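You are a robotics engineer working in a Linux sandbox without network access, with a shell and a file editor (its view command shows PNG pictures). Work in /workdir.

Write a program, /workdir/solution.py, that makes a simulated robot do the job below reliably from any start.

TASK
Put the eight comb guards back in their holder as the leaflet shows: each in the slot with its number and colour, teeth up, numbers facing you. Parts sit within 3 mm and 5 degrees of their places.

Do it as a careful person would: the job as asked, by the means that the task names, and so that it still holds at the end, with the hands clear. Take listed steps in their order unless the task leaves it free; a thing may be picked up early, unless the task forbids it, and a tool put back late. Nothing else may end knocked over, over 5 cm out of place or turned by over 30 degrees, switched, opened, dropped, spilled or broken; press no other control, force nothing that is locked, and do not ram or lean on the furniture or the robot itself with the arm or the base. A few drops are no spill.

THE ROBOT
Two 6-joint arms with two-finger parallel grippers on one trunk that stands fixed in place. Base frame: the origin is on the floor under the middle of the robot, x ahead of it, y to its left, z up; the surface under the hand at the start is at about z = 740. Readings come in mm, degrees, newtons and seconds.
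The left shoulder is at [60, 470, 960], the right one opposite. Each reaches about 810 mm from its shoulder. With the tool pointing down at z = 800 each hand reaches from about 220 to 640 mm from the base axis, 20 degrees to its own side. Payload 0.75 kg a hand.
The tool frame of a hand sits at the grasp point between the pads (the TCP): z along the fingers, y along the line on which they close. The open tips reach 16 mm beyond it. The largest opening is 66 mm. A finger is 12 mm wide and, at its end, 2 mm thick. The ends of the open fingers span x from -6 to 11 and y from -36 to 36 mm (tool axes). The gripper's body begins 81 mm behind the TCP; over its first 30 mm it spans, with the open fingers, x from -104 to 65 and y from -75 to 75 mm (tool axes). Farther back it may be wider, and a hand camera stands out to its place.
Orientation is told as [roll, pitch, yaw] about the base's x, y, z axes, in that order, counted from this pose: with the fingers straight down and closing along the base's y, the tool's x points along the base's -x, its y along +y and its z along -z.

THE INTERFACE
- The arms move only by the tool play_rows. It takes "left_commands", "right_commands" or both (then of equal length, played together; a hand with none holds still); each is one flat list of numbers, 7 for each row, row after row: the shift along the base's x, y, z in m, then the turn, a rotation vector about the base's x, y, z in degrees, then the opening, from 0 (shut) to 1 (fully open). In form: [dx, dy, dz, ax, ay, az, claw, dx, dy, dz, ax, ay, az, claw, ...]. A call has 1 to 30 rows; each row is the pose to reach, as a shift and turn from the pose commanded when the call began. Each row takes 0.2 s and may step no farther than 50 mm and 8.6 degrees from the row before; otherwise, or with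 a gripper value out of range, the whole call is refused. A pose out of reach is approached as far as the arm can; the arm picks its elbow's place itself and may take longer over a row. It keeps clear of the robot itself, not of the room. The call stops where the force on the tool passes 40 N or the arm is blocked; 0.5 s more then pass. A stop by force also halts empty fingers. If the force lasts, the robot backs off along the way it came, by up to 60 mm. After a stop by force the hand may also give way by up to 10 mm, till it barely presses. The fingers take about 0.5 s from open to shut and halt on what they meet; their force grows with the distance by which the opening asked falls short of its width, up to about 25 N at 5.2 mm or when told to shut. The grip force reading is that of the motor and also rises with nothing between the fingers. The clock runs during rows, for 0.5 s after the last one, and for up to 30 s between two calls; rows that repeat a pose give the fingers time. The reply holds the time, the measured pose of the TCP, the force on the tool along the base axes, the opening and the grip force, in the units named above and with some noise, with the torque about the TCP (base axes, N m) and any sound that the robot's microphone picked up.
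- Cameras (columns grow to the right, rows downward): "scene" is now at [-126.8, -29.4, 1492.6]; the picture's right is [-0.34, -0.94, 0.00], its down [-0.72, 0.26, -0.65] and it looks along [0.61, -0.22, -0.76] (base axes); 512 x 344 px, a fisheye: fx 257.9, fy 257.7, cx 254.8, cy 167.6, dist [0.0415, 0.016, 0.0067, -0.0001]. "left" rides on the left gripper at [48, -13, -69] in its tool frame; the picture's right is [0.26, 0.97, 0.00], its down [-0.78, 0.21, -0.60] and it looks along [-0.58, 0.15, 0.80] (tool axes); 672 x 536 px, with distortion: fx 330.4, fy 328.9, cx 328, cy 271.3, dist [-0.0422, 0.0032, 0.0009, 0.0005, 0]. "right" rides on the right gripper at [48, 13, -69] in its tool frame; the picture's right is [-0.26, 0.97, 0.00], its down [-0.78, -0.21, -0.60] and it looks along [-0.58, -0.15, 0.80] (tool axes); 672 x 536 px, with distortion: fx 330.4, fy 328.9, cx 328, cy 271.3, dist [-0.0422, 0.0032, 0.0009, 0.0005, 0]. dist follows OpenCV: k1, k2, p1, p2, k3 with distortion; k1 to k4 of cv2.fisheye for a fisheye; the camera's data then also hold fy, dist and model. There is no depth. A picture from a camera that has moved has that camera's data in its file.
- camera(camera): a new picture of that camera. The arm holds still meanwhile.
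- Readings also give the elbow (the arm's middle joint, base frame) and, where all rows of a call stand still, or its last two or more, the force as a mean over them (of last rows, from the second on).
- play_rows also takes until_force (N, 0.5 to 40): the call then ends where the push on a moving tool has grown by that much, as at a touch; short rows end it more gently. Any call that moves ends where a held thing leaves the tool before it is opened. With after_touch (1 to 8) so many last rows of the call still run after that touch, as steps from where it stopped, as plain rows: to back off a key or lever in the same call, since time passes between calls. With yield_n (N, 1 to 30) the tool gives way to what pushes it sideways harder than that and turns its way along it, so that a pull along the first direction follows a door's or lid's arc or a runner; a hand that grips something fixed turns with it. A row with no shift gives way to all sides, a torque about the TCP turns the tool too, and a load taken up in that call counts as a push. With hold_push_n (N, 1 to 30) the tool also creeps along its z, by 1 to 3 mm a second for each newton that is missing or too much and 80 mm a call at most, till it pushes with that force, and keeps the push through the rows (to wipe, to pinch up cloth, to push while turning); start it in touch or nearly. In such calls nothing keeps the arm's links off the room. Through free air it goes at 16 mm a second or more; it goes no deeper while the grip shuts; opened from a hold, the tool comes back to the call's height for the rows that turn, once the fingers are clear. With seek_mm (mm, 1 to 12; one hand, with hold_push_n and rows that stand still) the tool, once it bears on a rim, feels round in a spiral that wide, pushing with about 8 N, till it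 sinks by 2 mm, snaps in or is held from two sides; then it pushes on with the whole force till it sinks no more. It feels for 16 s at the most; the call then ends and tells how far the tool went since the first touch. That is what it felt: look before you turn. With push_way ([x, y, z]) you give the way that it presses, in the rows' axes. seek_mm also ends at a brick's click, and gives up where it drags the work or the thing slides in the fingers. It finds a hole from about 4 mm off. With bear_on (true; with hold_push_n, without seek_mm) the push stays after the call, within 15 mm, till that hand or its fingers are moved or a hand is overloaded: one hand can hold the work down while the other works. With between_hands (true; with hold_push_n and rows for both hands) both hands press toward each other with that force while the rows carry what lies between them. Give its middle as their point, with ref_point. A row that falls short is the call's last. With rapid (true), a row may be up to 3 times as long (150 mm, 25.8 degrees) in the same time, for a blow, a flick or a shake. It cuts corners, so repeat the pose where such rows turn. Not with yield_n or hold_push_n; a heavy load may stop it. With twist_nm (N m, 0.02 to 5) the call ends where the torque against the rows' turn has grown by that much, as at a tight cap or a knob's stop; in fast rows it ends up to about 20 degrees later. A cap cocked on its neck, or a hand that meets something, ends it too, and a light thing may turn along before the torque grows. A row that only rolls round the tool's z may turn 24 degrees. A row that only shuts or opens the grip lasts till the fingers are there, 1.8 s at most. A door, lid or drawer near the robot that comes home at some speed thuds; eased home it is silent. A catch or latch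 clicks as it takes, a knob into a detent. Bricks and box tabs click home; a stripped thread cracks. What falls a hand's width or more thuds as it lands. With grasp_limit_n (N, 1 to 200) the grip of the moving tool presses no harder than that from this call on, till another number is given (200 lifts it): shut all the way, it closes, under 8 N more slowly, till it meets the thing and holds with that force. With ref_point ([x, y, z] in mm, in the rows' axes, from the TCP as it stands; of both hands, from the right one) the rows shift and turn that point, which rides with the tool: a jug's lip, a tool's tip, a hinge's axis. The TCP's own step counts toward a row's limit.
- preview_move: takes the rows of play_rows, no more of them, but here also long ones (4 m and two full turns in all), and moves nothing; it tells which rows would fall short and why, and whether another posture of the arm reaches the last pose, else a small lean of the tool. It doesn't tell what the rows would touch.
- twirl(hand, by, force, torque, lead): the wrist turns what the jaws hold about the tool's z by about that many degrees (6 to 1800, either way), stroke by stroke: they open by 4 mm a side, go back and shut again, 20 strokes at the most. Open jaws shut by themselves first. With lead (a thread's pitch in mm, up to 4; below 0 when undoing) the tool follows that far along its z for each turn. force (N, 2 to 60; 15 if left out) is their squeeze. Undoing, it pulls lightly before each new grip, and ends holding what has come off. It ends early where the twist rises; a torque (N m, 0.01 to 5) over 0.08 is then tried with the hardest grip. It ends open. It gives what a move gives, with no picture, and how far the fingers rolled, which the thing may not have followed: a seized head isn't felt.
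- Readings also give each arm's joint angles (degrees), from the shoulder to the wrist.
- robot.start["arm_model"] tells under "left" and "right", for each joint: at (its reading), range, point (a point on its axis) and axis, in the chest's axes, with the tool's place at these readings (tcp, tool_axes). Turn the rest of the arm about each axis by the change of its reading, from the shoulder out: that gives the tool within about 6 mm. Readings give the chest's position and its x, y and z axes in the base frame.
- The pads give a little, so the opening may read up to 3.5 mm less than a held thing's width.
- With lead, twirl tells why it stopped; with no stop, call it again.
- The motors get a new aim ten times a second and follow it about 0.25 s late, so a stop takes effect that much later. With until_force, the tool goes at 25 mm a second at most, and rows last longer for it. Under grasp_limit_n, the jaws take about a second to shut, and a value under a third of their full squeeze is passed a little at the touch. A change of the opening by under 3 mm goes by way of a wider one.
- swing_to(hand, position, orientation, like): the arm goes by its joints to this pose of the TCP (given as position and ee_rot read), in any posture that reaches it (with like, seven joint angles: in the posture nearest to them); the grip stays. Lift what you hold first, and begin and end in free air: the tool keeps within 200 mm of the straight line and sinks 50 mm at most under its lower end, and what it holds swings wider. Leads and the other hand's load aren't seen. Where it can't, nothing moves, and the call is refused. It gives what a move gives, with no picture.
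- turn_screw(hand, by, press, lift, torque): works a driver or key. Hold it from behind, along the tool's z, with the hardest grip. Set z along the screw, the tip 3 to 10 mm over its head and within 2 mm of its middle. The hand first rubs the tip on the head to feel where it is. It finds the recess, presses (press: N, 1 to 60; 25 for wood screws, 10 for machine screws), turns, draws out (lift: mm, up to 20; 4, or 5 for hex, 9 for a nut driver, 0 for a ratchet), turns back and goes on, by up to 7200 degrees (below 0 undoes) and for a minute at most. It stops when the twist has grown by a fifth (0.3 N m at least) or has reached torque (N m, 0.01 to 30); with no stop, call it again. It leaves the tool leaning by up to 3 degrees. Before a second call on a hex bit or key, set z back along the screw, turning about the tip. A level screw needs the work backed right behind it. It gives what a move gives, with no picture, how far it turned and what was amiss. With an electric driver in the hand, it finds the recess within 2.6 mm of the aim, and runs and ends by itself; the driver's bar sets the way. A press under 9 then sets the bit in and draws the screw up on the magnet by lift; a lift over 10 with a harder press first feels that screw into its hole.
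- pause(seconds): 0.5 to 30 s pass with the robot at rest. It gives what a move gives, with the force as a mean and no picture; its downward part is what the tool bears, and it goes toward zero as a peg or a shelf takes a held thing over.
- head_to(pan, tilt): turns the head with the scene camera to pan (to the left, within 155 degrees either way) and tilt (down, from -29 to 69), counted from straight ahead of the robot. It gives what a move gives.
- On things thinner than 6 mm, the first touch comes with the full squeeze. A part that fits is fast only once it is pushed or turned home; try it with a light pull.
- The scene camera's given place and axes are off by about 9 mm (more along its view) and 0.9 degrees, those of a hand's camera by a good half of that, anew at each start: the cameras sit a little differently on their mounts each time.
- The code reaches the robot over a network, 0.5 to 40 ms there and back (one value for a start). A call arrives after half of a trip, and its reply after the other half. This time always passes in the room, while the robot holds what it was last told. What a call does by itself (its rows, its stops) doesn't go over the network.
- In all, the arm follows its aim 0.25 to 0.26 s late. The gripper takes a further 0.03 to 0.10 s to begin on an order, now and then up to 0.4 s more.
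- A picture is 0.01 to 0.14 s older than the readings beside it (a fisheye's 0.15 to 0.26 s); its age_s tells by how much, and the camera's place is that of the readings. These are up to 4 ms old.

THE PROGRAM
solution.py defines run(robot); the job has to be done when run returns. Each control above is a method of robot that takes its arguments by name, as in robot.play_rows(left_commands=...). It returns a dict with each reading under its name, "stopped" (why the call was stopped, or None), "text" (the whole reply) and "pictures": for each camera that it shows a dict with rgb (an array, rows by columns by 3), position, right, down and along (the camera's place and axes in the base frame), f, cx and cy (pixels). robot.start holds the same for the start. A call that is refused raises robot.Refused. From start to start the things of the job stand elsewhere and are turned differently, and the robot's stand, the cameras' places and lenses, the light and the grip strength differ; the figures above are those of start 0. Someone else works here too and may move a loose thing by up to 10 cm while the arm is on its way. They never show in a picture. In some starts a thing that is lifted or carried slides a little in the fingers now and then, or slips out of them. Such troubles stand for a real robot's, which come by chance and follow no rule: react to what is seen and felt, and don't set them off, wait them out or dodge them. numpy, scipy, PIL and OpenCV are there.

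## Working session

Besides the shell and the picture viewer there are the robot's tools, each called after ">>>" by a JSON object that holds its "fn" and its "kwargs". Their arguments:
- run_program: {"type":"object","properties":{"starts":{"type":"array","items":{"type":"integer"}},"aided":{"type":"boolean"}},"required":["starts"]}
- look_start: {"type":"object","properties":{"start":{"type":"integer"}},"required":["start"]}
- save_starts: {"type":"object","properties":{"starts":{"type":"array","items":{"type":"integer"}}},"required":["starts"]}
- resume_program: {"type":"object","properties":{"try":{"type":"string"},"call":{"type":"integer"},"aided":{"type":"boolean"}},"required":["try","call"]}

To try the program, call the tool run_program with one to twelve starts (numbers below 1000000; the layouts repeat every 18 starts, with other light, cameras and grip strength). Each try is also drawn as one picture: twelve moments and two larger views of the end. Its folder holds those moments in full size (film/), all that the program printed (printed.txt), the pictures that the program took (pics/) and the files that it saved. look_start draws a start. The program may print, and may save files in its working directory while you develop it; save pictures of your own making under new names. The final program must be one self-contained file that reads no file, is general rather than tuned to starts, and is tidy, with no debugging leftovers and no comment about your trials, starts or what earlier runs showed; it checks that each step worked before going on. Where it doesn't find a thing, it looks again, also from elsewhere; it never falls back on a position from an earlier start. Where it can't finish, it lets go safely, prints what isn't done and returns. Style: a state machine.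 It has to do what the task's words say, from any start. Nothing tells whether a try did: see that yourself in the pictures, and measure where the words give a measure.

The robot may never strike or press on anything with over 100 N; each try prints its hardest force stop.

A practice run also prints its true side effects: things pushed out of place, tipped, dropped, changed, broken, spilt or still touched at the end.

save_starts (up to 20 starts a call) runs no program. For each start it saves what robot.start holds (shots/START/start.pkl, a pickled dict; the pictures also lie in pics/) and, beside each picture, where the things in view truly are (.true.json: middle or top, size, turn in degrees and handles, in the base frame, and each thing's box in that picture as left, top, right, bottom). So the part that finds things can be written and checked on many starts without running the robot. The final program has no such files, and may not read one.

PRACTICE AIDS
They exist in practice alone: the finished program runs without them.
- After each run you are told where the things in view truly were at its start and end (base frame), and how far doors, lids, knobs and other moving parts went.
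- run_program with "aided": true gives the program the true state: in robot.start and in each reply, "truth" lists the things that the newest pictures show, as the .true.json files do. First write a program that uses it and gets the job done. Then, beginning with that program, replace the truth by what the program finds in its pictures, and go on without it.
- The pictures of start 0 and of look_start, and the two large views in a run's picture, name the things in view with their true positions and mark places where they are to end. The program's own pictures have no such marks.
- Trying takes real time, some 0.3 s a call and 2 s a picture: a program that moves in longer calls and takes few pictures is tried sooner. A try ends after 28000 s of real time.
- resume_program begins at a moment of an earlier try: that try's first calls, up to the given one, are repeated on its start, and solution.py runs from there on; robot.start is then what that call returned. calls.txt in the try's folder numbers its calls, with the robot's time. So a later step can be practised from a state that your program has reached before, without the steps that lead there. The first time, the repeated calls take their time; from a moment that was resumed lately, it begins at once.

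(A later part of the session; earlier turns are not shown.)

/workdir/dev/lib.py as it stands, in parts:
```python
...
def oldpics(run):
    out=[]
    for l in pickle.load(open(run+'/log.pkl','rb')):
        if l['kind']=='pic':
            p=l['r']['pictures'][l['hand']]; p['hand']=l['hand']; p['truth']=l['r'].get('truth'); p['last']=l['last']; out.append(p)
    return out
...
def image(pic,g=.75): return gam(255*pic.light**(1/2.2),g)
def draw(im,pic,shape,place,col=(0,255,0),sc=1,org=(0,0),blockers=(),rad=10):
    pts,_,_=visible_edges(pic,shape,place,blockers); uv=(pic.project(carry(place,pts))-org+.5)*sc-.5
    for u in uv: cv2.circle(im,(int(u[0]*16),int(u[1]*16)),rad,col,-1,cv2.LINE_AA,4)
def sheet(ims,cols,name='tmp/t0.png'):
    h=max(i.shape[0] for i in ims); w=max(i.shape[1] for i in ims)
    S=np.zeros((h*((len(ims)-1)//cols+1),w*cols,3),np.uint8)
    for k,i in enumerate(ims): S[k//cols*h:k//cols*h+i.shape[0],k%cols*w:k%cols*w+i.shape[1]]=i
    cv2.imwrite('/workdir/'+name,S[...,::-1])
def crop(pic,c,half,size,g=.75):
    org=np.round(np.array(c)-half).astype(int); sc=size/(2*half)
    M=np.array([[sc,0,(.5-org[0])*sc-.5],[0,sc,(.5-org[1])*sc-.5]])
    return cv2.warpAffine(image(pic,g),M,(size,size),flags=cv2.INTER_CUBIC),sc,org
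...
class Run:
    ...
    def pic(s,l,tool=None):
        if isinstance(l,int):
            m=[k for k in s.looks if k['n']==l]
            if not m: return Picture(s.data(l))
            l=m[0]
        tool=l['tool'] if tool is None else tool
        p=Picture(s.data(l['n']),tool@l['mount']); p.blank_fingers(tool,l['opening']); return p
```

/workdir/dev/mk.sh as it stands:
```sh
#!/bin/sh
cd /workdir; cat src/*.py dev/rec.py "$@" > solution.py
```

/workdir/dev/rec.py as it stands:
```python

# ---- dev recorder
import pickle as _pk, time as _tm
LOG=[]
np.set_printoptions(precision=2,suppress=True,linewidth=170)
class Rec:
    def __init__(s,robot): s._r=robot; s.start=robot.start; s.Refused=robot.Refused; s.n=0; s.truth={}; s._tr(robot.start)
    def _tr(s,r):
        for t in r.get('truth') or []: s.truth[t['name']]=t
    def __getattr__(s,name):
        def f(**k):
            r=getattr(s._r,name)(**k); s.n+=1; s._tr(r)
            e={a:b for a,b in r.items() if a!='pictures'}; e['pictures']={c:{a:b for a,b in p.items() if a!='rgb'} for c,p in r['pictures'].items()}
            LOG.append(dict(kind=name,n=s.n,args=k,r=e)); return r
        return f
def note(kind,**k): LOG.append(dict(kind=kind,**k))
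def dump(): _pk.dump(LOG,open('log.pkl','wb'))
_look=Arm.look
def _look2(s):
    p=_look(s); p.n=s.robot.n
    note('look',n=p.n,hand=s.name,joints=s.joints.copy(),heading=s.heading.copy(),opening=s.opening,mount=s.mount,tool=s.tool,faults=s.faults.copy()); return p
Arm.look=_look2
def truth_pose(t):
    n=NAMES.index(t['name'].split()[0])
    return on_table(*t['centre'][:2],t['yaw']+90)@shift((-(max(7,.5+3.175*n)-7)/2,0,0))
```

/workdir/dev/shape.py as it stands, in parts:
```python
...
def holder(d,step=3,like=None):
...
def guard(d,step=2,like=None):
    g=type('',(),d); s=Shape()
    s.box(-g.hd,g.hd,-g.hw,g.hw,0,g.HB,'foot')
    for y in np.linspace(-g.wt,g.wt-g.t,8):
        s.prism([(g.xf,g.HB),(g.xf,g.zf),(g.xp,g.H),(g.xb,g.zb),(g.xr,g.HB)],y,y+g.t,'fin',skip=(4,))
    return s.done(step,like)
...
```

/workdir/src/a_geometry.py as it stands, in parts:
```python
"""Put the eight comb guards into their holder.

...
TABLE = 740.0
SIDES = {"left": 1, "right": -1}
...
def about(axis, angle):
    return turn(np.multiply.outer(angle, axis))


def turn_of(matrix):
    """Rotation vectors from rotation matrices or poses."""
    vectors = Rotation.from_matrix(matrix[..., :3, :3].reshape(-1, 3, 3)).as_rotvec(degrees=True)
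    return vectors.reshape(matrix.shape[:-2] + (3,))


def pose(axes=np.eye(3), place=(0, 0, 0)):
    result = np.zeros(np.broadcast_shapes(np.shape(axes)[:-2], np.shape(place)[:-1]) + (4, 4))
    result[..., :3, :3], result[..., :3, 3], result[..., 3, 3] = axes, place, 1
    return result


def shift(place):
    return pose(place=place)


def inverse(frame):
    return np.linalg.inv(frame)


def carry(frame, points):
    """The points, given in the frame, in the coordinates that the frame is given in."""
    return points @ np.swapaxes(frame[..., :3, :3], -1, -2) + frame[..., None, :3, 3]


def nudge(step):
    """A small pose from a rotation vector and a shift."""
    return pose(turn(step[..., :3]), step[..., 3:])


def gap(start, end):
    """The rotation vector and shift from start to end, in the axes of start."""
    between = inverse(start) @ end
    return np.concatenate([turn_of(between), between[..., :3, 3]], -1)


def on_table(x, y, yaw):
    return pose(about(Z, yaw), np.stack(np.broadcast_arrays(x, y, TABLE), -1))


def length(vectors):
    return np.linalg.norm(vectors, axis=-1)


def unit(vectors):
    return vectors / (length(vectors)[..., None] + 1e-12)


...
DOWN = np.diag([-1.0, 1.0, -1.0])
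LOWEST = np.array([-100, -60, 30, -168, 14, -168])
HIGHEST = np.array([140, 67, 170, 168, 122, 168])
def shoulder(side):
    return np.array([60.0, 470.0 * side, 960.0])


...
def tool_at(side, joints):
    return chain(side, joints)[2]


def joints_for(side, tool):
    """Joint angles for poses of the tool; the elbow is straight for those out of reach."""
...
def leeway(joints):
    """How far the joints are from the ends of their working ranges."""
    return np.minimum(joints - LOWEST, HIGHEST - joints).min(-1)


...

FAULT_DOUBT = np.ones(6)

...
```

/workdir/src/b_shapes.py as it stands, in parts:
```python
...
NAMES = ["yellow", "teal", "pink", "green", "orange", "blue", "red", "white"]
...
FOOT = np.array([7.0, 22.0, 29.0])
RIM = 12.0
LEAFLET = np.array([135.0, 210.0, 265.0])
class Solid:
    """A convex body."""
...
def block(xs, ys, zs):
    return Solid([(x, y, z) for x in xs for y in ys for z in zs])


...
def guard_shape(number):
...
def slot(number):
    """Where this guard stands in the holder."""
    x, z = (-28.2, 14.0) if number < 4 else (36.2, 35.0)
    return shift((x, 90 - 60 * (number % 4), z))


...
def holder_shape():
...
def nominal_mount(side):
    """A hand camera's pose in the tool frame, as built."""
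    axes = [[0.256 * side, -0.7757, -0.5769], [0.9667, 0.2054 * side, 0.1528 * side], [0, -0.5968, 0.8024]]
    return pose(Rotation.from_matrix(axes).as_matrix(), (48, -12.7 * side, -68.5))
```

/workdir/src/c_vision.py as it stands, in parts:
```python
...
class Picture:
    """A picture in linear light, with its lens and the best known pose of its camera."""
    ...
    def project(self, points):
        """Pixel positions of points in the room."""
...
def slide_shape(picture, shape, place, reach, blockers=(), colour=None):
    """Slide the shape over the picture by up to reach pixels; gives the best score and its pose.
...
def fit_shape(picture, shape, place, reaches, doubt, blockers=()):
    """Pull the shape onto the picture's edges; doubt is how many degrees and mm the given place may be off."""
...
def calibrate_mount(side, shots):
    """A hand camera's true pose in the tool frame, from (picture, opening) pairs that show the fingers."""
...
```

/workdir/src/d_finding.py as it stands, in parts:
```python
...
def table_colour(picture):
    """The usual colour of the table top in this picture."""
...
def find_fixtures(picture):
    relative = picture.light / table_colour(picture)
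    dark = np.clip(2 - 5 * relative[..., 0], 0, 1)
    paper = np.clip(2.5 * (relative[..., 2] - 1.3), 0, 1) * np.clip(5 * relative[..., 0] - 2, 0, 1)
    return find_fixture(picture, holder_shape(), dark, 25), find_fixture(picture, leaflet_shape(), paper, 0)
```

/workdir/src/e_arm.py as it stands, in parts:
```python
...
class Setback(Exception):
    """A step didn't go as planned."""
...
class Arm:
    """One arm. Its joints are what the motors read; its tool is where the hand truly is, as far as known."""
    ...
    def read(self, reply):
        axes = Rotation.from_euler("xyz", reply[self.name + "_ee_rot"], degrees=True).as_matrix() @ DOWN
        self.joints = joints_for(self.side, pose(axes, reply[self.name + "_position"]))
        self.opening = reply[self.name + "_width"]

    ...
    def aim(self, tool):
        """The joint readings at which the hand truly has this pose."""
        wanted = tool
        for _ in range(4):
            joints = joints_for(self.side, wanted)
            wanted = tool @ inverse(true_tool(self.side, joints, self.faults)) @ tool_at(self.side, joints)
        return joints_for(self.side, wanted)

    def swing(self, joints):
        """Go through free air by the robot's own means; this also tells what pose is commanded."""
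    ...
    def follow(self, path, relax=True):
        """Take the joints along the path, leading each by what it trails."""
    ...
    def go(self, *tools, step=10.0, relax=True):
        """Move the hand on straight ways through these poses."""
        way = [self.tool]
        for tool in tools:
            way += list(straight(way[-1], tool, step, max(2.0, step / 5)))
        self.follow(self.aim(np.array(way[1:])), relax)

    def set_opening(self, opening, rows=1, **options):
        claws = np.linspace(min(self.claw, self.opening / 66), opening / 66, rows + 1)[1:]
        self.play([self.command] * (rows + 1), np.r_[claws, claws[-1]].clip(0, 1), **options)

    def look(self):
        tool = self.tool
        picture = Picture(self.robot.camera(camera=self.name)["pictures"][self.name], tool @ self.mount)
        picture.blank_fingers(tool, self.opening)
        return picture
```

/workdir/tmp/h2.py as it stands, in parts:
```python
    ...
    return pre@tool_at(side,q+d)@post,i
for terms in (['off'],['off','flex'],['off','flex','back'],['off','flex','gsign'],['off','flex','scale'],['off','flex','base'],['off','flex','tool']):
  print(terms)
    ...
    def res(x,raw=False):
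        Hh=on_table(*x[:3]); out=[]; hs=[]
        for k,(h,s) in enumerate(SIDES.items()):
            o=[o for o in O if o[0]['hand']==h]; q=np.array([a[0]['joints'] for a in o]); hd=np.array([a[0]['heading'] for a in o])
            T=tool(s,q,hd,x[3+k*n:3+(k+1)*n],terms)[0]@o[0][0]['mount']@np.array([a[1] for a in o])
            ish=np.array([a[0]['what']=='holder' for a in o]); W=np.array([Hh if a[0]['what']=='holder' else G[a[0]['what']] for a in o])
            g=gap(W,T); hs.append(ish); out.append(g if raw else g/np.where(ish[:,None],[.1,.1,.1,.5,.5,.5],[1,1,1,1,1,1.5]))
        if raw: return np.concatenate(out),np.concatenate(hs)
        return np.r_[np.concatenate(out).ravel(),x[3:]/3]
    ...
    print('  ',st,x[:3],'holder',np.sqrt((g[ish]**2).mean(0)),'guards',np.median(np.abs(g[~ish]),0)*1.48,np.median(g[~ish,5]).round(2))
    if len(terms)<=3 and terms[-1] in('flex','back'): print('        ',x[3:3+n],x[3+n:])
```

```bash
cd /workdir; python3 - <<'E'
s=open('tmp/h2.py').read()
a=s.index("for terms in ("); b=s.index("\n",a)
s=s[:a]+"for terms in (['off','base'],['off','base','tool'],['off','base','back'],['off','base','scale'],['off','flex','back','base','tool']):"+s[b:]
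s=s.replace("    if len(terms)<=3 and terms[-1] in('flex','back'): print('        ',x[3:3+n],x[3+n:])","    if len(terms)<3 or terms[-1]=='tool' and len(terms)==3: print('        ',x[3:3+n],'\\n        ',x[3+n:])")
s=s.replace("Hh=on_table(*x[:3])","Hh=on_table(550,30 if st!=8 else -170,0)")
open('tmp/h2.py','w').write(s)
E
export OMP_NUM_THREADS=1 OPENBLAS_NUM_THREADS=1; python3 tmp/h2.py
```

```text
['off', 'base']
   0 [553.21  47.72  -4.25] holder [0.14 0.17 0.09 0.46 0.59 0.42] guards [0.39 0.73 0.35 0.78 0.67 0.66] -0.26
         [ 0.1  -0.71 -0.14 -1.67  1.92  0.41  0.32  0.28 -0.1   0.83 -0.94 -1.33] 
         [ 0.24 -0.33 -0.1  -1.41  0.22  2.36 -0.1  -0.12  0.24 -0.15  0.03 -0.79]
   1 [523.14  28.42  -3.99] holder [0.09 0.15 0.08 0.42 0.41 0.33] guards [0.38 1.3  0.49 0.92 0.69 1.14] -0.77
         [ 0.27 -0.3   0.07 -1.95 -1.86 -1.95 -0.13 -0.26 -0.27 -1.67 -0.32 -1.12] 
         [ 0.59 -0.6   0.34 -4.3   1.48 -1.6  -0.54 -0.26  0.59  0.57  0.93 -1.05]
   3 [549.65  11.72  25.16] holder [0.09 0.1  0.08 0.27 0.84 0.25] guards [0.53 0.48 0.4  0.53 0.65 1.96] -1.0
         [ 0.26  0.22  0.83 -2.   -0.88 -1.27 -0.14 -1.11 -0.26 -0.21 -0.38 -0.81] 
         [-0.09  0.05 -0.09  0.26 -1.77 -1.26 -0.05 -0.65 -0.09 -1.8   0.01 -1.1 ]
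   8 [ 550.44 -177.97    3.21] holder [0.22 0.26 0.1  0.6  1.17 0.31] guards [0.42 0.43 0.49 0.94 0.44 2.25] -0.41
         [ 0.68 -0.25  0.33 -4.4  -1.01 -1.42  0.19 -0.29 -0.68 -0.66 -0.49 -0.78] 
         [ 0.36  0.06 -0.44 -1.93 -1.78  1.46  0.08 -0.52  0.36 -2.05  0.05 -1.1 ]
['off', 'base', 'tool']
   0 [552.88  35.22  -0.3 ] holder [0.08 0.11 0.07 0.23 0.24 0.29] guards [0.38 0.48 0.3  0.69 0.39 1.04] -0.7
         [ 0.2  -0.41 -0.14 -1.63  1.7   0.31  0.16 -0.08 -0.2   0.58 -0.3  -0.86 -0.01  0.27 -0.31 -0.11  0.12  0.84] 
         [ 0.21 -0.25 -0.06 -1.4   0.13  1.16 -0.04 -0.21  0.21 -0.24  0.06 -0.8  -0.04  0.11  1.16  0.    0.04  0.04]
   1 [536.72  25.64   3.39] holder [0.07 0.12 0.09 0.19 0.31 0.29] guards [0.34 1.25 0.49 0.9  0.38 1.45] -0.98
         [ 0.26 -0.26  0.04 -1.91 -1.86 -1.   -0.12 -0.29 -0.26 -1.76 -0.32 -0.97  0.06 -0.    1.    0.07 -0.04  0.13] 
         [ 0.58 -0.42  0.35 -4.3   1.45 -0.8  -0.37 -0.44  0.58  0.54  0.97 -1.27 -0.07  0.14 -0.8   0.01  0.01 -0.08]
   3 [549.52   9.66 -26.35] holder [0.09 0.07 0.07 0.3  0.75 0.29] guards [0.56 0.5  0.4  0.58 0.55 2.01] -0.99
         [ 0.28  0.28  0.86 -2.01 -0.9  -0.64 -0.27 -1.14 -0.28 -0.12 -0.26 -0.83 -0.11  0.04  0.64  0.04 -0.11  0.04] 
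         [-0.1   0.02 -0.1   0.28 -1.82 -0.64 -0.13 -0.61 -0.1  -1.91 -0.04 -0.86 -0.02 -0.02 -0.64 -0.    0.05  0.19]
   8 [ 548.63 -159.98    2.64] holder [0.22 0.23 0.13 0.4  0.89 0.48] guards [0.53 0.52 0.5  0.76 0.81 2.02] 0.19
         [ 0.61  0.16  0.11 -4.3  -0.98 -0.75  0.09 -0.6  -0.61 -1.   -0.57 -0.78  0.26  0.07  0.75 -0.01  0.05  0.02] 
         [ 0.33  0.21 -0.64 -1.94 -1.65  0.7   0.1  -0.38  0.33 -1.93  0.13 -1.03 -0.02 -0.22  0.7   0.19  0.02 -0.28]
['off', 'base', 'back']
   0 [550.99  36.75   4.64] holder [0.12 0.16 0.09 0.44 0.51 0.42] guards [0.4  0.67 0.39 0.81 0.86 0.8 ] -0.22
   1 [521.72  23.74  -7.78] holder [0.09 0.15 0.07 0.42 0.35 0.31] guards [0.38 1.33 0.53 1.   0.63 1.18] -0.8
   3 [545.32  25.84   0.23] holder [0.09 0.11 0.07 0.25 0.77 0.22] guards [0.55 0.46 0.39 0.5  0.64 2.  ] -1.07
   8 [ 550.66 -172.68   -5.08] holder [0.22 0.23 0.11 0.42 1.27 0.4 ] guards [0.5  0.47 0.56 0.77 0.48 2.17] -0.31
['off', 'base', 'scale']
   0 [558.99  42.29   2.36] holder [0.11 0.17 0.08 0.35 0.41 0.3 ] guards [0.6  0.75 0.54 0.81 0.74 1.43] -0.21
   1 [547.3   31.61  -0.4 ] holder [0.07 0.14 0.09 0.43 0.38 0.31] guards [0.33 1.33 0.41 0.63 0.51 1.06] -0.57
   3 [542.63  15.02  15.82] holder [0.09 0.09 0.06 0.3  0.79 0.27] guards [0.58 0.43 0.42 0.48 0.59 1.64] -0.93
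   8 [ 550.26 -164.49   27.78] holder [0.2  0.26 0.09 0.61 0.99 0.38] guards [0.47 0.62 0.56 0.99 0.95 2.24] -0.09
['off', 'flex', 'back', 'base', 'tool']
   0 [541.22  31.5    1.9 ] holder [0.07 0.11 0.07 0.19 0.19 0.27] guards [0.41 0.47 0.28 0.77 0.5  1.09] -0.67
   1 [528.99  49.03 -23.34] holder [0.05 0.11 0.06 0.21 0.2  0.24] guards [0.4  1.19 0.53 0.85 0.56 1.37] -0.84
   3 [550.59   4.87 -26.24] holder [0.09 0.08 0.06 0.24 0.71 0.26] guards [0.57 0.44 0.46 0.48 0.58 1.62] -1.04
   8 [ 556.32 -145.66   13.11] holder [0.2  0.21 0.12 0.33 0.79 0.58] guards [0.62 0.73 0.59 0.78 0.56 1.82] 0.13
```

```bash
cd /workdir; python3 - <<'E'
s=open('src/a_geometry.py').read()
s=s[:s.index("FAULT_DOUBT")]+'''# What the readings can be off by: six joint zeros, then turn and shift of the arm's base and of its hand.
FAULT_DOUBT = np.array([1.5, 0.6, 0.6, 2.5, 2.5, 2.5, 0.5, 0.6, 0.1, 15, 15, 6, 0.15, 0.15, 0.15, 0.7, 0.7, 1.0])


def true_tool(side, joints, faults):
    base = shift(shoulder(side)) @ nudge(faults[6:12]) @ shift(-shoulder(side))
    return base @ tool_at(side, joints + faults[:6]) @ nudge(faults[12:])


def solve_faults(side, sightings, start):
    """The faults that best explain (joints, true tool pose, view of the holder from the tool) triples."""
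    joints, tools, views = map(np.array, zip(*sightings))

    def misses(faults):
        return (gap(tools @ views, true_tool(side, joints, faults) @ views) / np.repeat([0.15, 0.6], 3)).ravel()

    faults = least_squares(lambda x: np.r_[misses(x), x / FAULT_DOUBT], start, loss="soft_l1", f_scale=2).x
    return faults, np.abs(misses(faults)).reshape(-1, 6).max(1)

'''
s=s.replace('''def solve_faults(side, sightings, start):
    """The faults that best explain (joints, true tool pose, view of the holder from the tool) triples."""
    joints, tools, views = map(np.array, zip(*sightings))

    def misses(faults):
        return (gap(tools @ views, true_tool(side, joints, faults) @ views) /''','''def solve_faults(side, holder, sightings, start):
    """The faults that best explain pairs of joint readings and the holder's pose in the tool frame."""
    joints, views = map(np.array, zip(*sightings))

    def misses(faults):
        return (gap(holder, true_tool(side, joints, faults) @ views) /''')
open('src/a_geometry.py','w').write(s)
E
cat > tmp/h3.py <<'E'
import sys; sys.path.insert(0,'dev')
from lib import *
D=pickle.load(open('tmp/h1.pkl','rb'))
for st,(H,G,O) in D.items():
    H=on_table(550,30 if st!=8 else -170,0)
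    for h,s in SIDES.items():
        o=[a for a in O if a[3]>.5 and a[0]['hand']==h]
        S=[(a[0]['joints'],a[0]['mount']@a[1]) for a in o if a[0]['what']=='holder']
        f,m=solve_faults(s,H,S[:7],np.zeros(18)); print(st,h,m)
        for a in o:
            if a[0]['what']!='holder':
                g=G[a[0]['what']]; T=true_tool(s,a[0]['joints'],f)@a[0]['mount']@a[1]
                if st in(1,8): print('   ',a[0]['what'],g[:2,3],turn_of(T@inverse(g)),T[:3,3]-g[:3,3],round(a[3],2))
E
python3 tmp/h3.py
```

```text
0 left [1.09 1.19 0.77 1.54 0.78 0.57 1.36]
0 right [1.19 0.71 0.23 0.45 0.67 0.52 0.93]
1 left [0.54 0.36 0.4  0.76 0.92 0.43 0.92]
    0 [373. -71.] [ 0.42 -0.66 -0.31] [-0.12 -0.25 -0.24] 0.52
    1 [423.  54.] [-0.22 -1.19  0.01] [ 1.93 -0.85 -1.23] 0.61
    3 [626.75 266.15] [ 0.89 -1.56  0.03] [ 0.75 -0.11 -0.38] 0.62
    5 [412.47 152.79] [ 0.16 -0.86  0.14] [ 0.11 -0.77 -0.9 ] 0.76
    0 [373. -71.] [ 0.75 -1.   -1.09] [ 0.85  0.15 -2.39] 0.67
    1 [423.  54.] [ 0.02 -0.11 -0.41] [ 0.91 -1.03 -0.7 ] 0.67
    3 [626.75 266.15] [ 0.04 -0.48  0.72] [-0.15 -0.62 -0.24] 0.68
    5 [412.47 152.79] [ 0.34 -2.11 -0.07] [ 0.64 -0.33 -0.98] 0.66
    6 [290.25 119.64] [-0.06 -0.39  0.05] [-0.26 -1.42 -1.6 ] 0.82
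1 right [0.83 0.68 0.72 1.   1.16 0.94 0.41]
    0 [373. -71.] [ 1.13 -0.17  0.67] [-0.55  4.29 -7.84] 0.51
    2 [ 548. -338.] [ 0.14 -0.37  0.36] [-1.41 -1.14 -1.42] 0.67
    7 [ 516.86 -188.27] [-0.03 -0.59  0.21] [-0.39 -0.83 -0.34] 0.78
    0 [373. -71.] [-2.57  0.16 -3.  ] [-2.06 -5.87  0.  ] 0.61
    1 [423.  54.] [ 0.48 -2.11 -0.57] [ 2.61  3.95 -4.2 ] 0.51
    2 [ 548. -338.] [-0.98  1.34 -0.89] [-3.35 -2.32 -1.59] 0.54
    7 [ 516.86 -188.27] [-1.1   0.83 -1.65] [ 1.18 -3.32 -4.42] 0.54
3 left [0.49 0.62 0.41 1.04 1.04 0.33 0.36]
3 right [3.7  0.64 0.64 0.71 0.7  0.81 0.82]
8 left [2.89 1.49 1.25 2.05 4.55 1.66 1.54]
    1 [608.  94.] [ 0.21 -0.3  -0.63] [-0.16  3.39  0.06] 0.62
    3 [530.89 171.22] [-0.51  0.17 -0.32] [-0.68  1.27 -1.41] 0.82
    6 [343.44  73.44] [-0.66  0.12  0.08] [-1.31 -1.49 -1.86] 0.87
    1 [608.  94.] [-0.29 -0.13 -0.46] [-1.09  2.6  -0.37] 0.77
    3 [530.89 171.22] [-0.19 -0.23 -0.09] [-0.1   3.47 -0.91] 0.7
    4 [626.99 -88.25] [-0.58 -2.2   0.9 ] [2.24 2.47 0.77] 0.59
    6 [343.44  73.44] [-0.72  0.36  0.1 ] [-2.   -2.06 -2.2 ] 0.83
8 right [1.32 1.24 0.7  0.75 1.29 0.81 1.45]
    0 [ 431. -212.] [-0.55 -0.6   0.7 ] [-0.5  -2.17  1.41] 0.52
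    1 [608.  94.] [-0.87  0.09 -0.5 ] [-0.34 -0.99  1.02] 0.71
    2 [447. -95.] [-0.28  1.22 -0.32] [-0.17 -0.07 -0.77] 0.65
    4 [626.99 -88.25] [ 0.04 -0.14  1.09] [ 1.13 -0.1   1.08] 0.55
    5 [ 337.68 -506.25] [ 0.18 -1.32  0.7 ] [ 1.07 -0.11 -3.12] 0.6
    6 [343.44  73.44] [-0.21 -0.57  0.22] [ 1.24 -1.11 -2.41] 0.79
    7 [ 618.17 -399.67] [-0.1  -0.63 -0.28] [0.46 0.1  2.  ] 0.61
    0 [ 431. -212.] [-3.7  -5.54 -0.81] [ 3.58 -2.64 -2.78] 0.55
    1 [608.  94.] [-0.47 -0.33  0.15] [-1.65 -1.53  2.48] 0.75
    2 [447. -95.] [ 0.14 -0.38 -0.92] [ 1.07 -0.39 -1.16] 0.65
    4 [626.99 -88.25] [-0.06 -0.3   0.13] [0.7  0.16 1.54] 0.59
    5 [ 337.68 -506.25] [ 0.67 -1.98 -0.11] [ 2.72  0.66 -2.63] 0.57
    6 [343.44  73.44] [-0.58  0.55  0.15] [ 1.27 -0.99 -2.91] 0.61
    7 [ 618.17 -399.67] [-0.06 -0.46 -0.5 ] [0.35 0.13 1.57] 0.73
```

```bash
cd /workdir; cat > src/f_room.py <<'E'

# ---------------------------------------------------------------- keeping clear

class Bodies:
    """Convex bodies that move together, with how far each extends in many directions."""

    def __init__(self, solids):
        count = np.arange(90)
        height, angle = 1 - (2 * count + 1) / 90, count * 2.39996
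        spread = np.c_[np.sqrt(1 - height ** 2) * np.cos(angle), np.sqrt(1 - height ** 2) * np.sin(angle), height]
        faces = np.concatenate([solid.planes[:, :3] for solid in solids])
        self.directions = unit(np.unique(np.r_[spread, faces].round(2), axis=0)).astype(np.float32)
        self.extents = np.array([(solid.corners @ self.directions.T).max(0) for solid in solids], np.float32)
        self.corners = [solid.corners for solid in solids]

    def clearance(self, frames, obstacles, enough=60.0):
        """For each pose, how far at least the bodies stay from the obstacles, which are (solid, pose) pairs."""
        shape, frames = frames.shape[:-2], frames.reshape(-1, 4, 4)
        least = np.full(len(frames), enough)
        corners = np.concatenate(self.corners)
        firsts = np.cumsum([0] + [len(some) for some in self.corners[:-1]])
        for solid, place in obstacles:
            planes = solid.planes @ (inverse(place) @ frames)
            heights = (planes[..., :3] @ corners.T + planes[..., 3:]).astype(np.float32)
            apart = np.minimum.reduceat(heights, firsts, -1).max(1)
            close = np.flatnonzero(apart.min(1) < least)
            local = carry(inverse(frames[close]) @ place, solid.corners).astype(np.float32)
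            beyond = ((local @ self.directions.T).min(1)[:, None] - self.extents).max(2)
            least[close] = np.minimum(least[close], np.maximum(apart[close], beyond).min(1))
        return least.reshape(shape)


def finger_solids(opening):
    corners = np.array([(x, y, 16.7) for x in (-3, 9) for y in (-0.2, 2.2)]
                       + [(x, y, -45) for x in (-26, 27) for y in (6, 29)]) + opening / 2 * Y
    return [Solid(corners), Solid(corners * (1, -1, 1))]


def hand_solids(side, opening):
    lens = nominal_mount(side)[1, 3]
    return finger_solids(opening) + [
        block((-34, 34), (-opening / 2 - 32, opening / 2 + 32), (-62, -45)),
        block((-36, 34), (-76, 76), (-112, -60)),
        block((30, 68), (lens - 24, lens + 24), (-112, -60)),
        block((-106, 0), (-45, 45), (-150, -78)),
        block((-45, 45), (-45, 45), (-250, -110))]


@lru_cache(None)
def hand_bodies(side, opening):
    return Bodies(hand_solids(side, opening))


@lru_cache(None)
def guard_solids(number):
    """The foot and the teeth of a guard."""
    foot, *teeth = guard_shape(number).solids
    return [block((-FOOT[0], FOOT[0]), (-FOOT[1], FOOT[1]), (0, FOOT[2])),
            Solid(np.concatenate([tooth.corners for tooth in teeth]))]


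HOLDER_SOLIDS = [block((-64, 0), (-124.5, 124.5), (0, 14)), block((-38, -18), (-116, 116), (0, 14 + RIM)),
                 block((0, 64.5), (-124.5, 124.5), (0, 35)), block((26, 46), (-116, 116), (0, 35 + RIM)),
                 block((-12, 12), (-148, 148), (0, 8))]
LEAFLET_SOLID = Solid([(x, y, z) for y in (-215, 215) for x, z in ((-10, 0), (LEAFLET[0] - 12, 272), (200, 0))])
TABLE_SOLID = block((-500, 2000), (-1500, 1500), (-300, 0))
PLATFORM_SOLID = block((-500, 200), (-1500, 1500), (0, 22))


@dataclass
class Room:
    """Where things are, as far as known; the free table top lies between the two y of sides."""
    holder: np.ndarray
    leaflet: np.ndarray
    sides: tuple
    guards: dict = field(default_factory=dict)

    def furniture(self):
        right, left = self.sides
        solids = [TABLE_SOLID, PLATFORM_SOLID, block((0, 2000), (-2000, right), (0, 900)),
                  block((200, 2000), (left, 2000), (0, 150))]
        return [(solid, shift(TABLE * Z)) for solid in solids] + [(LEAFLET_SOLID, self.leaflet)]

    def guard_parts(self, numbers):
        return [(solid, self.guards[number]) for number in numbers for solid in guard_solids(number)]

    def holder_parts(self):
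        return [(solid, self.holder) for solid in HOLDER_SOLIDS]

    def things(self, without=()):
        return self.holder_parts() + self.guard_parts(set(self.guards) - set(without))

    def obstacles(self, without=()):
        return self.furniture() + self.things(without)


def joint_steps(start, end, degrees=4.0):
    """Joint angles from start (left out) to end, easing in and out."""
    count = int(np.abs(end - start).max() / degrees * 1.3) + 2
    parts = np.arange(1, count + 1) / count
    return start + np.outer(0.4 * parts + 0.3 * (1 - np.cos(np.pi * parts)), end - start)


def find_way(arm, goal, bodies, obstacles, margin=22.0):
    """Joint angles to pass on the way to the goal's, as direct and low as the obstacles allow."""
    def room_along(*stops):
        path = np.concatenate([np.linspace(a, b, int(np.abs(a - b).max() / 1.5) + 2) for a, b in zip(stops, stops[1:])])
        tools = true_tool(arm.side, path, arm.faults)
        clear = bodies.clearance(tools, obstacles, margin)
        gone = np.r_[0, np.cumsum(length(np.diff(tools[:, :3, 3], axis=0)))]
        needed = np.minimum(np.minimum(clear[0] + 0.2 * gone, clear[-1] + 0.2 * (gone[-1] - gone)), margin)
        return (clear - needed).min() > -1.5

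    def above(joints, lift, back):
        tool = true_tool(arm.side, joints, arm.faults)
        inward = unit((shoulder(arm.side) - tool[:3, 3]) * (1, 1, 0))
        return np.clip(arm.aim(shift(lift * Z + back * inward) @ tool), LOWEST, HIGHEST)

    start = arm.joints
    if room_along(start, goal):
        return [goal]
    for lift in (25, 50, 80, 120, 170, 230):
        for back in (0, 40, 100):
            first, middle, last = (above(joints, lift, back) for joints in (start, (start + goal) / 2, goal))
            for stops in ([middle], [first], [last], [first, last], [first, above((first + last) / 2, lift / 2, back), last]):
                if room_along(start, *stops, goal):
                    return stops + [goal]
    raise Setback(f"no free way for the {arm.name} arm")

E
cat > dev/e7.py <<'E'
def run(robot):
    robot=Rec(robot)
    try: exp(robot)
    finally: dump()
def travel(room,a,q,bodies=None,without=()):
    st=[a.joints]+find_way(a,q,bodies or hand_bodies(a.side,66),room.obstacles(without))
    a.follow(np.concatenate([joint_steps(x,y) for x,y in zip(st,st[1:])]))
def calib(room,a):
    rng=np.random.default_rng(1); n=1500
    R=about(Z,rng.uniform(0,360,n))@about(Y,-rng.uniform(0,60,n))@about(Z,rng.uniform(0,360,n))@DOWN
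    M=pose(R,room.holder[:3,3]+20*Z)@shift(np.c_[np.full(n,-18),np.zeros(n),-rng.uniform(130,260,n)])
    q=joints_for(a.side,M); ok=(leeway(q)>6)&(np.abs(q[:,5]-a.joints[5])<100)&(M[:,2,3]>TABLE+130); M,q=M[ok],q[ok]
    q=q[hand_bodies(a.side,66).clearance(M,room.obstacles())>45]
    w=np.array([4,4,3,1,2,.3]); ch=[np.argmin(length((q-np.median(q,0))*w))]
    while len(ch)<7: ch.append(np.argmax(length((q[:,None]-q[ch])*w).min(1)))
    q=q[ch]; q=q[np.argsort(q[:,5])]; S=[]
    for j in q:
        travel(room,a,j); p=a.look(); wood=table_colour(p); dark=np.clip(2-5*p.light[...,0]/wood[0],0,1)*p.clear; sh=holder_shape()
        c=[slide_shape(p,sh,room.holder@pose(about(Z,y),(0,0,dz)),70,colour=dark) for y in (-4,-2,0,2,4) for dz in (-10,0,10)]
        f=max([fit_shape(p,sh,M,(10,6,4,3,2,2),(4,15)) for sc,M in sorted(c,key=lambda c:-c[0])[:2]],key=lambda f:f.share)
        print(a.name,j,round(f.share,2),gap(room.holder,f.pose))
        if f.share>.45: S.append((a.joints,inverse(a.tool)@f.pose)); a.faults,m=solve_faults(a.side,room.holder,S,a.faults)
    print(m)
def setup(robot):
    arms=[Arm(robot,h) for h in SIDES]
    for a in arms: a.swing(park(a))
    robot.head_to(pan=0,tilt=50); robot.pause(seconds=.5)
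    sc=Picture(robot.camera(camera='scene')['pictures']['scene']); (H,_),(L,_)=find_fixtures(sc); note('fix',H=H,L=L,n=robot.n)
    G={n:truth_pose(robot.truth[NAMES[n]+' comb guard']) for n in range(8)}; note('guards',G=G,truth=dict(robot.truth))
    room=Room(on_table(550,30,0),L,(-640,640),G)
    for a in arms:
        a.follow([joints_for(a.side,pose(about(Y,20)@DOWN,(330,300*a.side,950)))])
        sh=[]
        for w in (40,66): a.set_opening(w); sh.append((a.look(),a.opening))
        a.mount,q=calibrate_mount(a.side,sh); calib(room,a); travel(room,a,park(a))
    return room,arms
park=lambda a:joints_for(a.side,pose(DOWN,(250,470*a.side,1050)))
def seeg(a,n,G,tag,doubt=(3,4)):
    p=a.look(); sh=guard_shape(n); sc,M=slide_shape(p,sh,G,20); f=fit_shape(p,sh,M,(6,4,3,2,2),doubt)
    LOG[-1].update(what=n,fit=f.pose,tag=tag); print(tag,p.n,round(f.share,2),gap(G,f.pose),a.opening); return p,f
def exp(robot):
    room,(a,b)=setup(robot)
    # gripper portraits
    travel(room,b,b.aim(pose(about(Y,-20)@DOWN,(380,-20,960))))
    for pl,tg in (((400,230,900),(350,0,1000)),((330,230,1060),(350,0,1020)),((560,140,900),(350,-20,1000))):
        z=unit(np.subtract(tg,pl)); x=unit(np.cross(np.cross(z,-Z),z)); M=pose(np.c_[x,np.cross(z,x),z],pl); q=a.aim(M); print('portrait',q)
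        if leeway(q)>-10:
            travel(room,a,q); a.look(); LOG[-1].update(what='hand',other=b.tool)
    travel(room,a,park(a)); travel(room,b,park(b))
    n=4; G=room.guards[n]; g=pose(about(Y,-50)@DOWN,(0,0,30))@shift((-3,0,-13))
    travel(room,a,a.aim(G@g@shift(-70*Z))); p,f=seeg(a,n,G,'hover'); G=on_table(*f.pose[:2,3],turn_of(f.pose)[2])
    a.go(G@g@shift(-25*Z)); p,f=seeg(a,n,G,'near'); G=on_table(*f.pose[:2,3],turn_of(f.pose)[2])
    a.go(G@g,step=6); p,f=seeg(a,n,G,'at'); print(gap(f.pose@g,a.tool))
    a.set_opening(0,3); p,f=seeg(a,n,f.pose,'shut'); held=inverse(a.tool)@f.pose
    a.go(shift(30*Z)@a.tool,step=6); p,f=seeg(a,n,a.tool@held,'lifted'); held=inverse(a.tool)@f.pose
    S=room.holder@slot(n); bod=Bodies(hand_solids(1,44)+[Solid(carry(held,s.corners)) for s in guard_solids(n)])
    travel(room,a,a.aim(shift((RIM+25)*Z)@S@inverse(held)),bod,[n]); H=room.holder
    for up in (25,8,3,3,-4,-11):
        a.go(shift((RIM+up)*Z)@H@slot(n)@inverse(held),step=4)
        p,f=seeg(a,n,a.tool@held,f'up{up}',(2,2)); held=inverse(a.tool)@f.pose
        h=fit_shape(p,holder_shape(),H,(8,5,3,2,2),(1,3),[(s,f.pose) for s in guard_solids(n)]); LOG[-1].update(holder=h.pose)
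        print('   holder',round(h.share,2),h.seen,gap(H,h.pose),'off',gap(h.pose@slot(n),f.pose)); H=h.pose
    a.set_opening(50,3); p,f=seeg(a,n,f.pose,'open'); print(gap(H@slot(n),f.pose))
    a.go(a.tool@shift(-60*Z)); p,f=seeg(a,n,f.pose,'back');  h=fit_shape(p,holder_shape(),H,(8,5,3,2,2),(1,3),[(s,f.pose) for s in guard_solids(n)]); LOG[-1].update(holder=h.pose); print(gap(h.pose@slot(n),f.pose))
    print(robot.truth['orange comb guard'])
E
dev/mk.sh dev/e7.py
```

```text
(no output)
```

>>> {"fn": "run_program", "kwargs": {"starts": [0], "aided": true}}

```text
start 0: the program ran to its end; ended at 238 s after 93 calls; force stops 0; side effects: none; picture: runs/011_start0/film.png
truly, at the start (base frame, mm): yellow comb guard middle [574.0, -305.0, 766.0], turned -16.0 degrees; teal comb guard middle [456.0, 78.0, 767.0], turned 6.0 degrees; pink comb guard middle [314.0, -321.0, 768.0], turned -149.0 degrees; green comb guard middle [582.0, 391.0, 769.0], turned 17.0 degrees; orange comb guard middle [620.0, 301.0, 770.0], turned -90.0 degrees; blue comb guard middle [488.0, -177.0, 771.0], turned -101.0 degrees; red comb guard middle [455.0, 407.0, 772.0], turned 67.0 degrees; white comb guard middle [385.0, 53.0, 773.0], turned -36.0 degrees
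truly, at the end (base frame, mm): yellow comb guard middle [574.0, -305.0, 766.0], turned -16.0 degrees; teal comb guard middle [456.0, 78.0, 767.0], turned 6.0 degrees; pink comb guard middle [314.0, -321.0, 768.0], turned -149.0 degrees; orange comb guard middle [590.0, 120.0, 804.0], turned -90.0 degrees; blue comb guard middle [488.0, -177.0, 771.0], turned -101.0 degrees; red comb guard middle [455.0, 407.0, 772.0], turned 67.0 degrees; white comb guard middle [385.0, 53.0, 773.0], turned -36.0 degrees; comb guard leaflet middle [768.0, 72.0, 873.0], turned -95.0 degrees
.1  -0.13 -0.02  0.65 -1.4   0.62]
[0.71 1.54 0.9  0.89 1.16 0.94 1.28]
right [ 73.14  33.44  83.31 -56.98  55.57 -71.27] 0.75 [-1.6   1.46  0.49 -2.71 -5.94 -7.86]
right [ 68.78  50.79  46.34 -42.22  72.03 -20.63] 0.73 [-0.04 -0.44 -0.13  1.94 -1.46  0.79]
right [19.4  33.93 83.58 59.37 51.95 11.66] 0.74 [ 0.02  0.32  0.12 -0.04 -0.31  0.79]
right [39.57 38.94 64.81 13.75 46.97 18.77] 0.75 [ 0.04 -0.    0.08 -0.04  0.15  0.28]
right [ 48.83  18.83  90.76 -12.81  34.46  80.86] 0.8 [-0.01 -0.22  0.    1.11 -0.49  0.04]
right [ 32.97  14.6  115.01  78.02  20.57 112.88] 0.73 [ 0.02  0.22  0.07 -0.05  0.3   0.83]
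right [ 19.55  55.52  40.11  45.09  80.81 123.61] 0.49 [ 0.06  0.8   0.38  0.41 -0.3  -0.53]
[0.72 0.75 0.55 0.55 1.2  0.86 4.45]
portrait [   8.12   50.85  108.07   97.33  111.08 -156.95]
portrait [   8.47  -10.28  134.41   91.16   71.43 -122.84]
portrait [ 17.93  89.75  11.23 110.35 123.85 -88.35]
hover 68 0.66 [ 0.   -2.25  0.16  0.12 -1.37 -0.89] 66.0
near 70 0.6 [ 0.07 -3.35  0.03  0.36  0.27 -0.9 ] 66.0
at 72 0.69 [ 0.05 -0.84 -0.08 -0.95 -0.01 -0.07] 66.0
[-0.27  1.21  0.02  2.8   1.49  0.7 ]
shut 74 0.67 [0.13 0.01 0.11 0.72 0.48 0.24] 43.0
lifted 76 0.62 [ 0.08  0.57  0.01 -0.84  0.05 -0.08] 43.0
up25 79 0.61 [-0.26 -0.14  0.09  0.09 -0.23  0.03] 43.0
   holder 0.4 200.0 [ 0.07  1.53  0.48  1.   -0.81  0.09] off [-0.58 -2.01 -0.23 -0.45 -0.7  38.98]
up8 81 0.7 [ 0.19 -0.53 -0.08  0.82  0.18  0.09] 43.0
   holder 0.4 249.0 [-0.27 -1.17  0.43  0.14 -0.11 -0.58] off [ 0.68  0.81 -0.62  0.2   0.87 18.41]
up3 83 0.71 [ 0.01 -0.03  0.03  0.02  0.01 -0.01] 43.0
   holder 0.48 266.0 [ 0.13 -0.83 -0.89 -0.51  0.36 -0.75] off [ 0.04  1.01  0.74 -0.52  0.78 13.93]
up3 85 0.69 [-0.    0.01 -0.03 -0.02 -0.01  0.01] 43.0
   holder 0.64 268.0 [ 0.03  0.05 -0.08  0.17  0.12 -0.24] off [ 0.15  0.03  0.01  0.22  0.03 13.59]
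up-4 87 0.61 [ 0.02 -0.09  0.01  0.17  0.02  0.02] 43.0
   holder 0.64 277.0 [ 0.02  0.12 -0.03 -0.53 -0.06  0.15] off [-0.07 -0.01  0.01 -0.04 -0.4   6.11]
up-11 89 0.59 [ 0.03  0.05  0.02 -0.04  0.02  0.  ] 43.0
   holder 0.59 304.0 [-0.01 -0.04  0.04  0.27 -0.26  0.12] off [-0.04  0.06 -0.03  0.23 -0.24  0.55]
open 91 0.58 [ 0.17 -0.65 -0.01  0.03  0.15 -0.24] 49.9
[ 0.13 -0.59 -0.04  0.26 -0.08  0.32]
back 93 0.6 [ 0.12 -0.41 -0.07  0.12  0.27 -0.25] 49.9
[-0.01 -0.98 -0.21  1.07 -0.17  0.08]
{'name': 'orange comb guard', 'centre': [590.0, 120.0, 804.0], 'size': [44.0, 20.0, 60.0], 'yaw': -90.0, 'tilt': 0, 'foot_top_z': [774.0, 834.0]}
```

```bash
cd /workdir; cat > tmp/v.py <<'E'
import sys; sys.path.insert(0,'dev')
from lib import *
R=Run(sys.argv[1]); ims=[]; over='-o' in sys.argv
for a in sys.argv[2:]:
    if a[0]=='-': continue
    p=R.pic(int(a)); im=image(p,.65); l=[k for k in R.looks if k['n']==int(a)]
    if l and over:
        l=l[0]
        if 'fit' in l: draw(im,p,guard_shape(l['what']),l['fit'])
        if 'holder' in l: draw(im,p,holder_shape(),l['holder'],(255,0,255),blockers=[(s,l['fit']) for s in guard_solids(l['what'])] if 'fit' in l else ())
        if 'other' in l:
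            for s in hand_solids(-SIDES[l['hand']],66):
                cv2.polylines(im,[cv2.convexHull(np.clip(p.project(carry(l['other'],s.corners)),-2000,2000).astype(np.int32))],True,(0,255,0))
    cv2.putText(im,a,(5,20),0,.7,(0,255,0),2); ims.append(im)
sheet(ims,2)
E
python3 tmp/v.py 011_start0 74 79 83 89; cp tmp/t0.png tmp/t1.png; python3 - <<'E'
import sys; sys.path.insert(0,'/workdir/dev')
from lib import *
print([l['n'] for l in Run('011_start0').looks if 'other' in l])
E
```

```text
[60, 62]
```

View /workdir/tmp/t1.png

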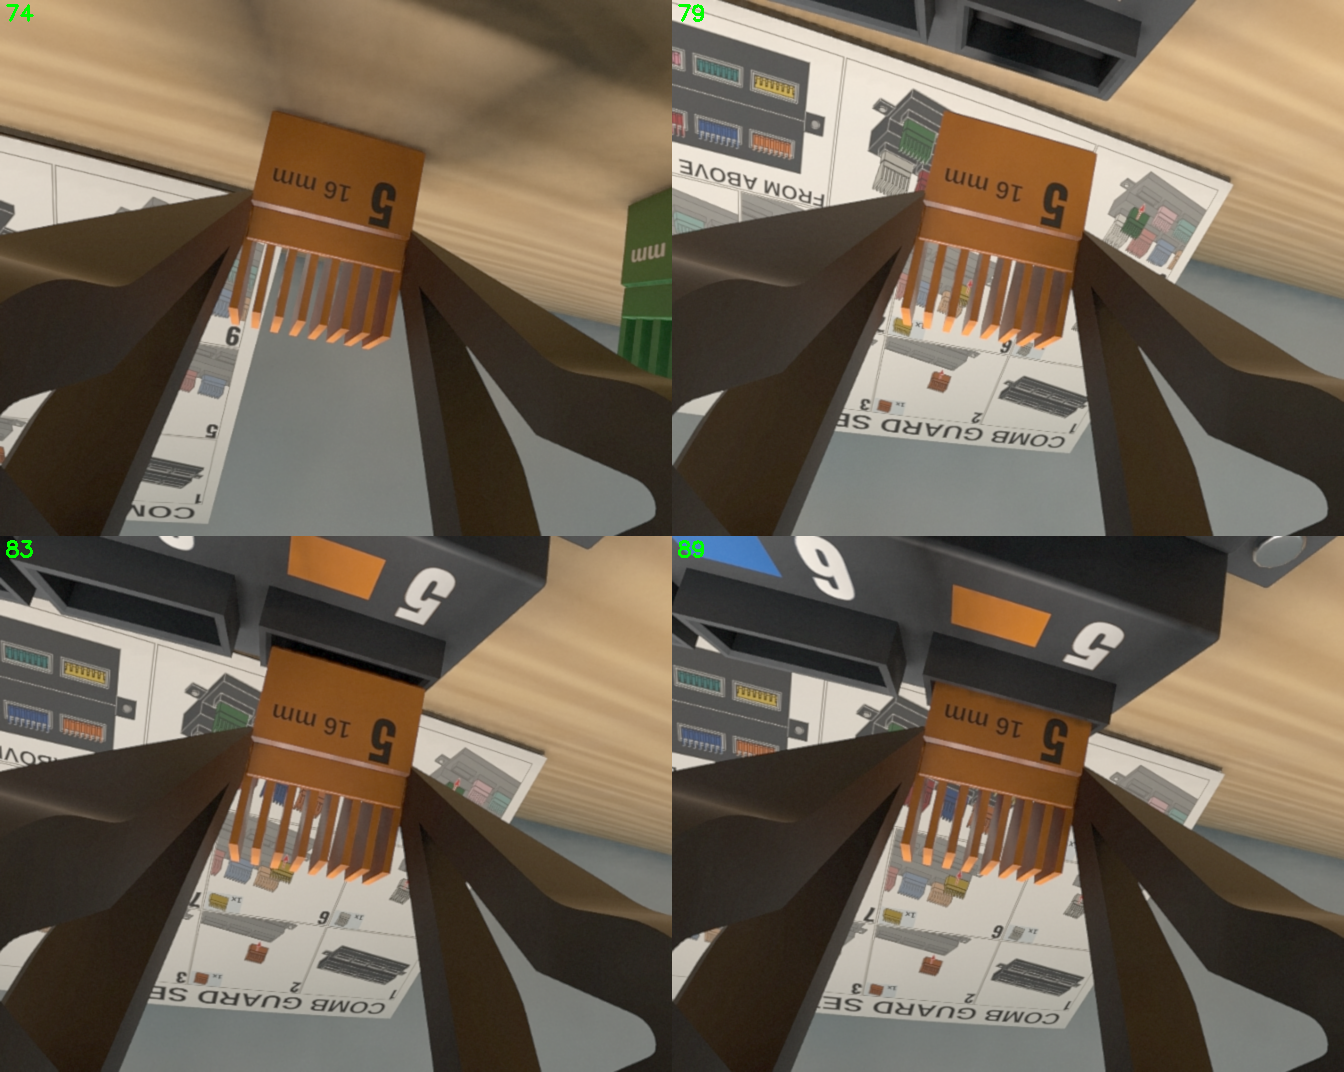

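```bash
cd /workdir; python3 tmp/v.py 011_start0 60 62 -o; cat > tmp/a.py <<'E'
import sys; sys.path.insert(0,'dev')
from lib import *
R=Run('011_start0'); ims=[]
for n in (85,):
    l=[k for k in R.looks if k['n']==n][0]; p=R.pic(l)
    for o in (0,1):
        im,k,org=crop(p,(340,200),150,660,.6)
        if o: draw(im,p,guard_shape(4),l['fit'],sc=k,org=org,rad=14); draw(im,p,holder_shape(),l['holder'],(255,0,255),sc=k,org=org,rad=14,blockers=[(s,l['fit']) for s in guard_solids(4)])
        ims.append(im)
a=cv2.imread('tmp/t0.png')[...,::-1]
sheet([a[:,:660],a[:,672:1332]]+ims,2)
E
python3 tmp/a.py
```

```text
(no output)
```

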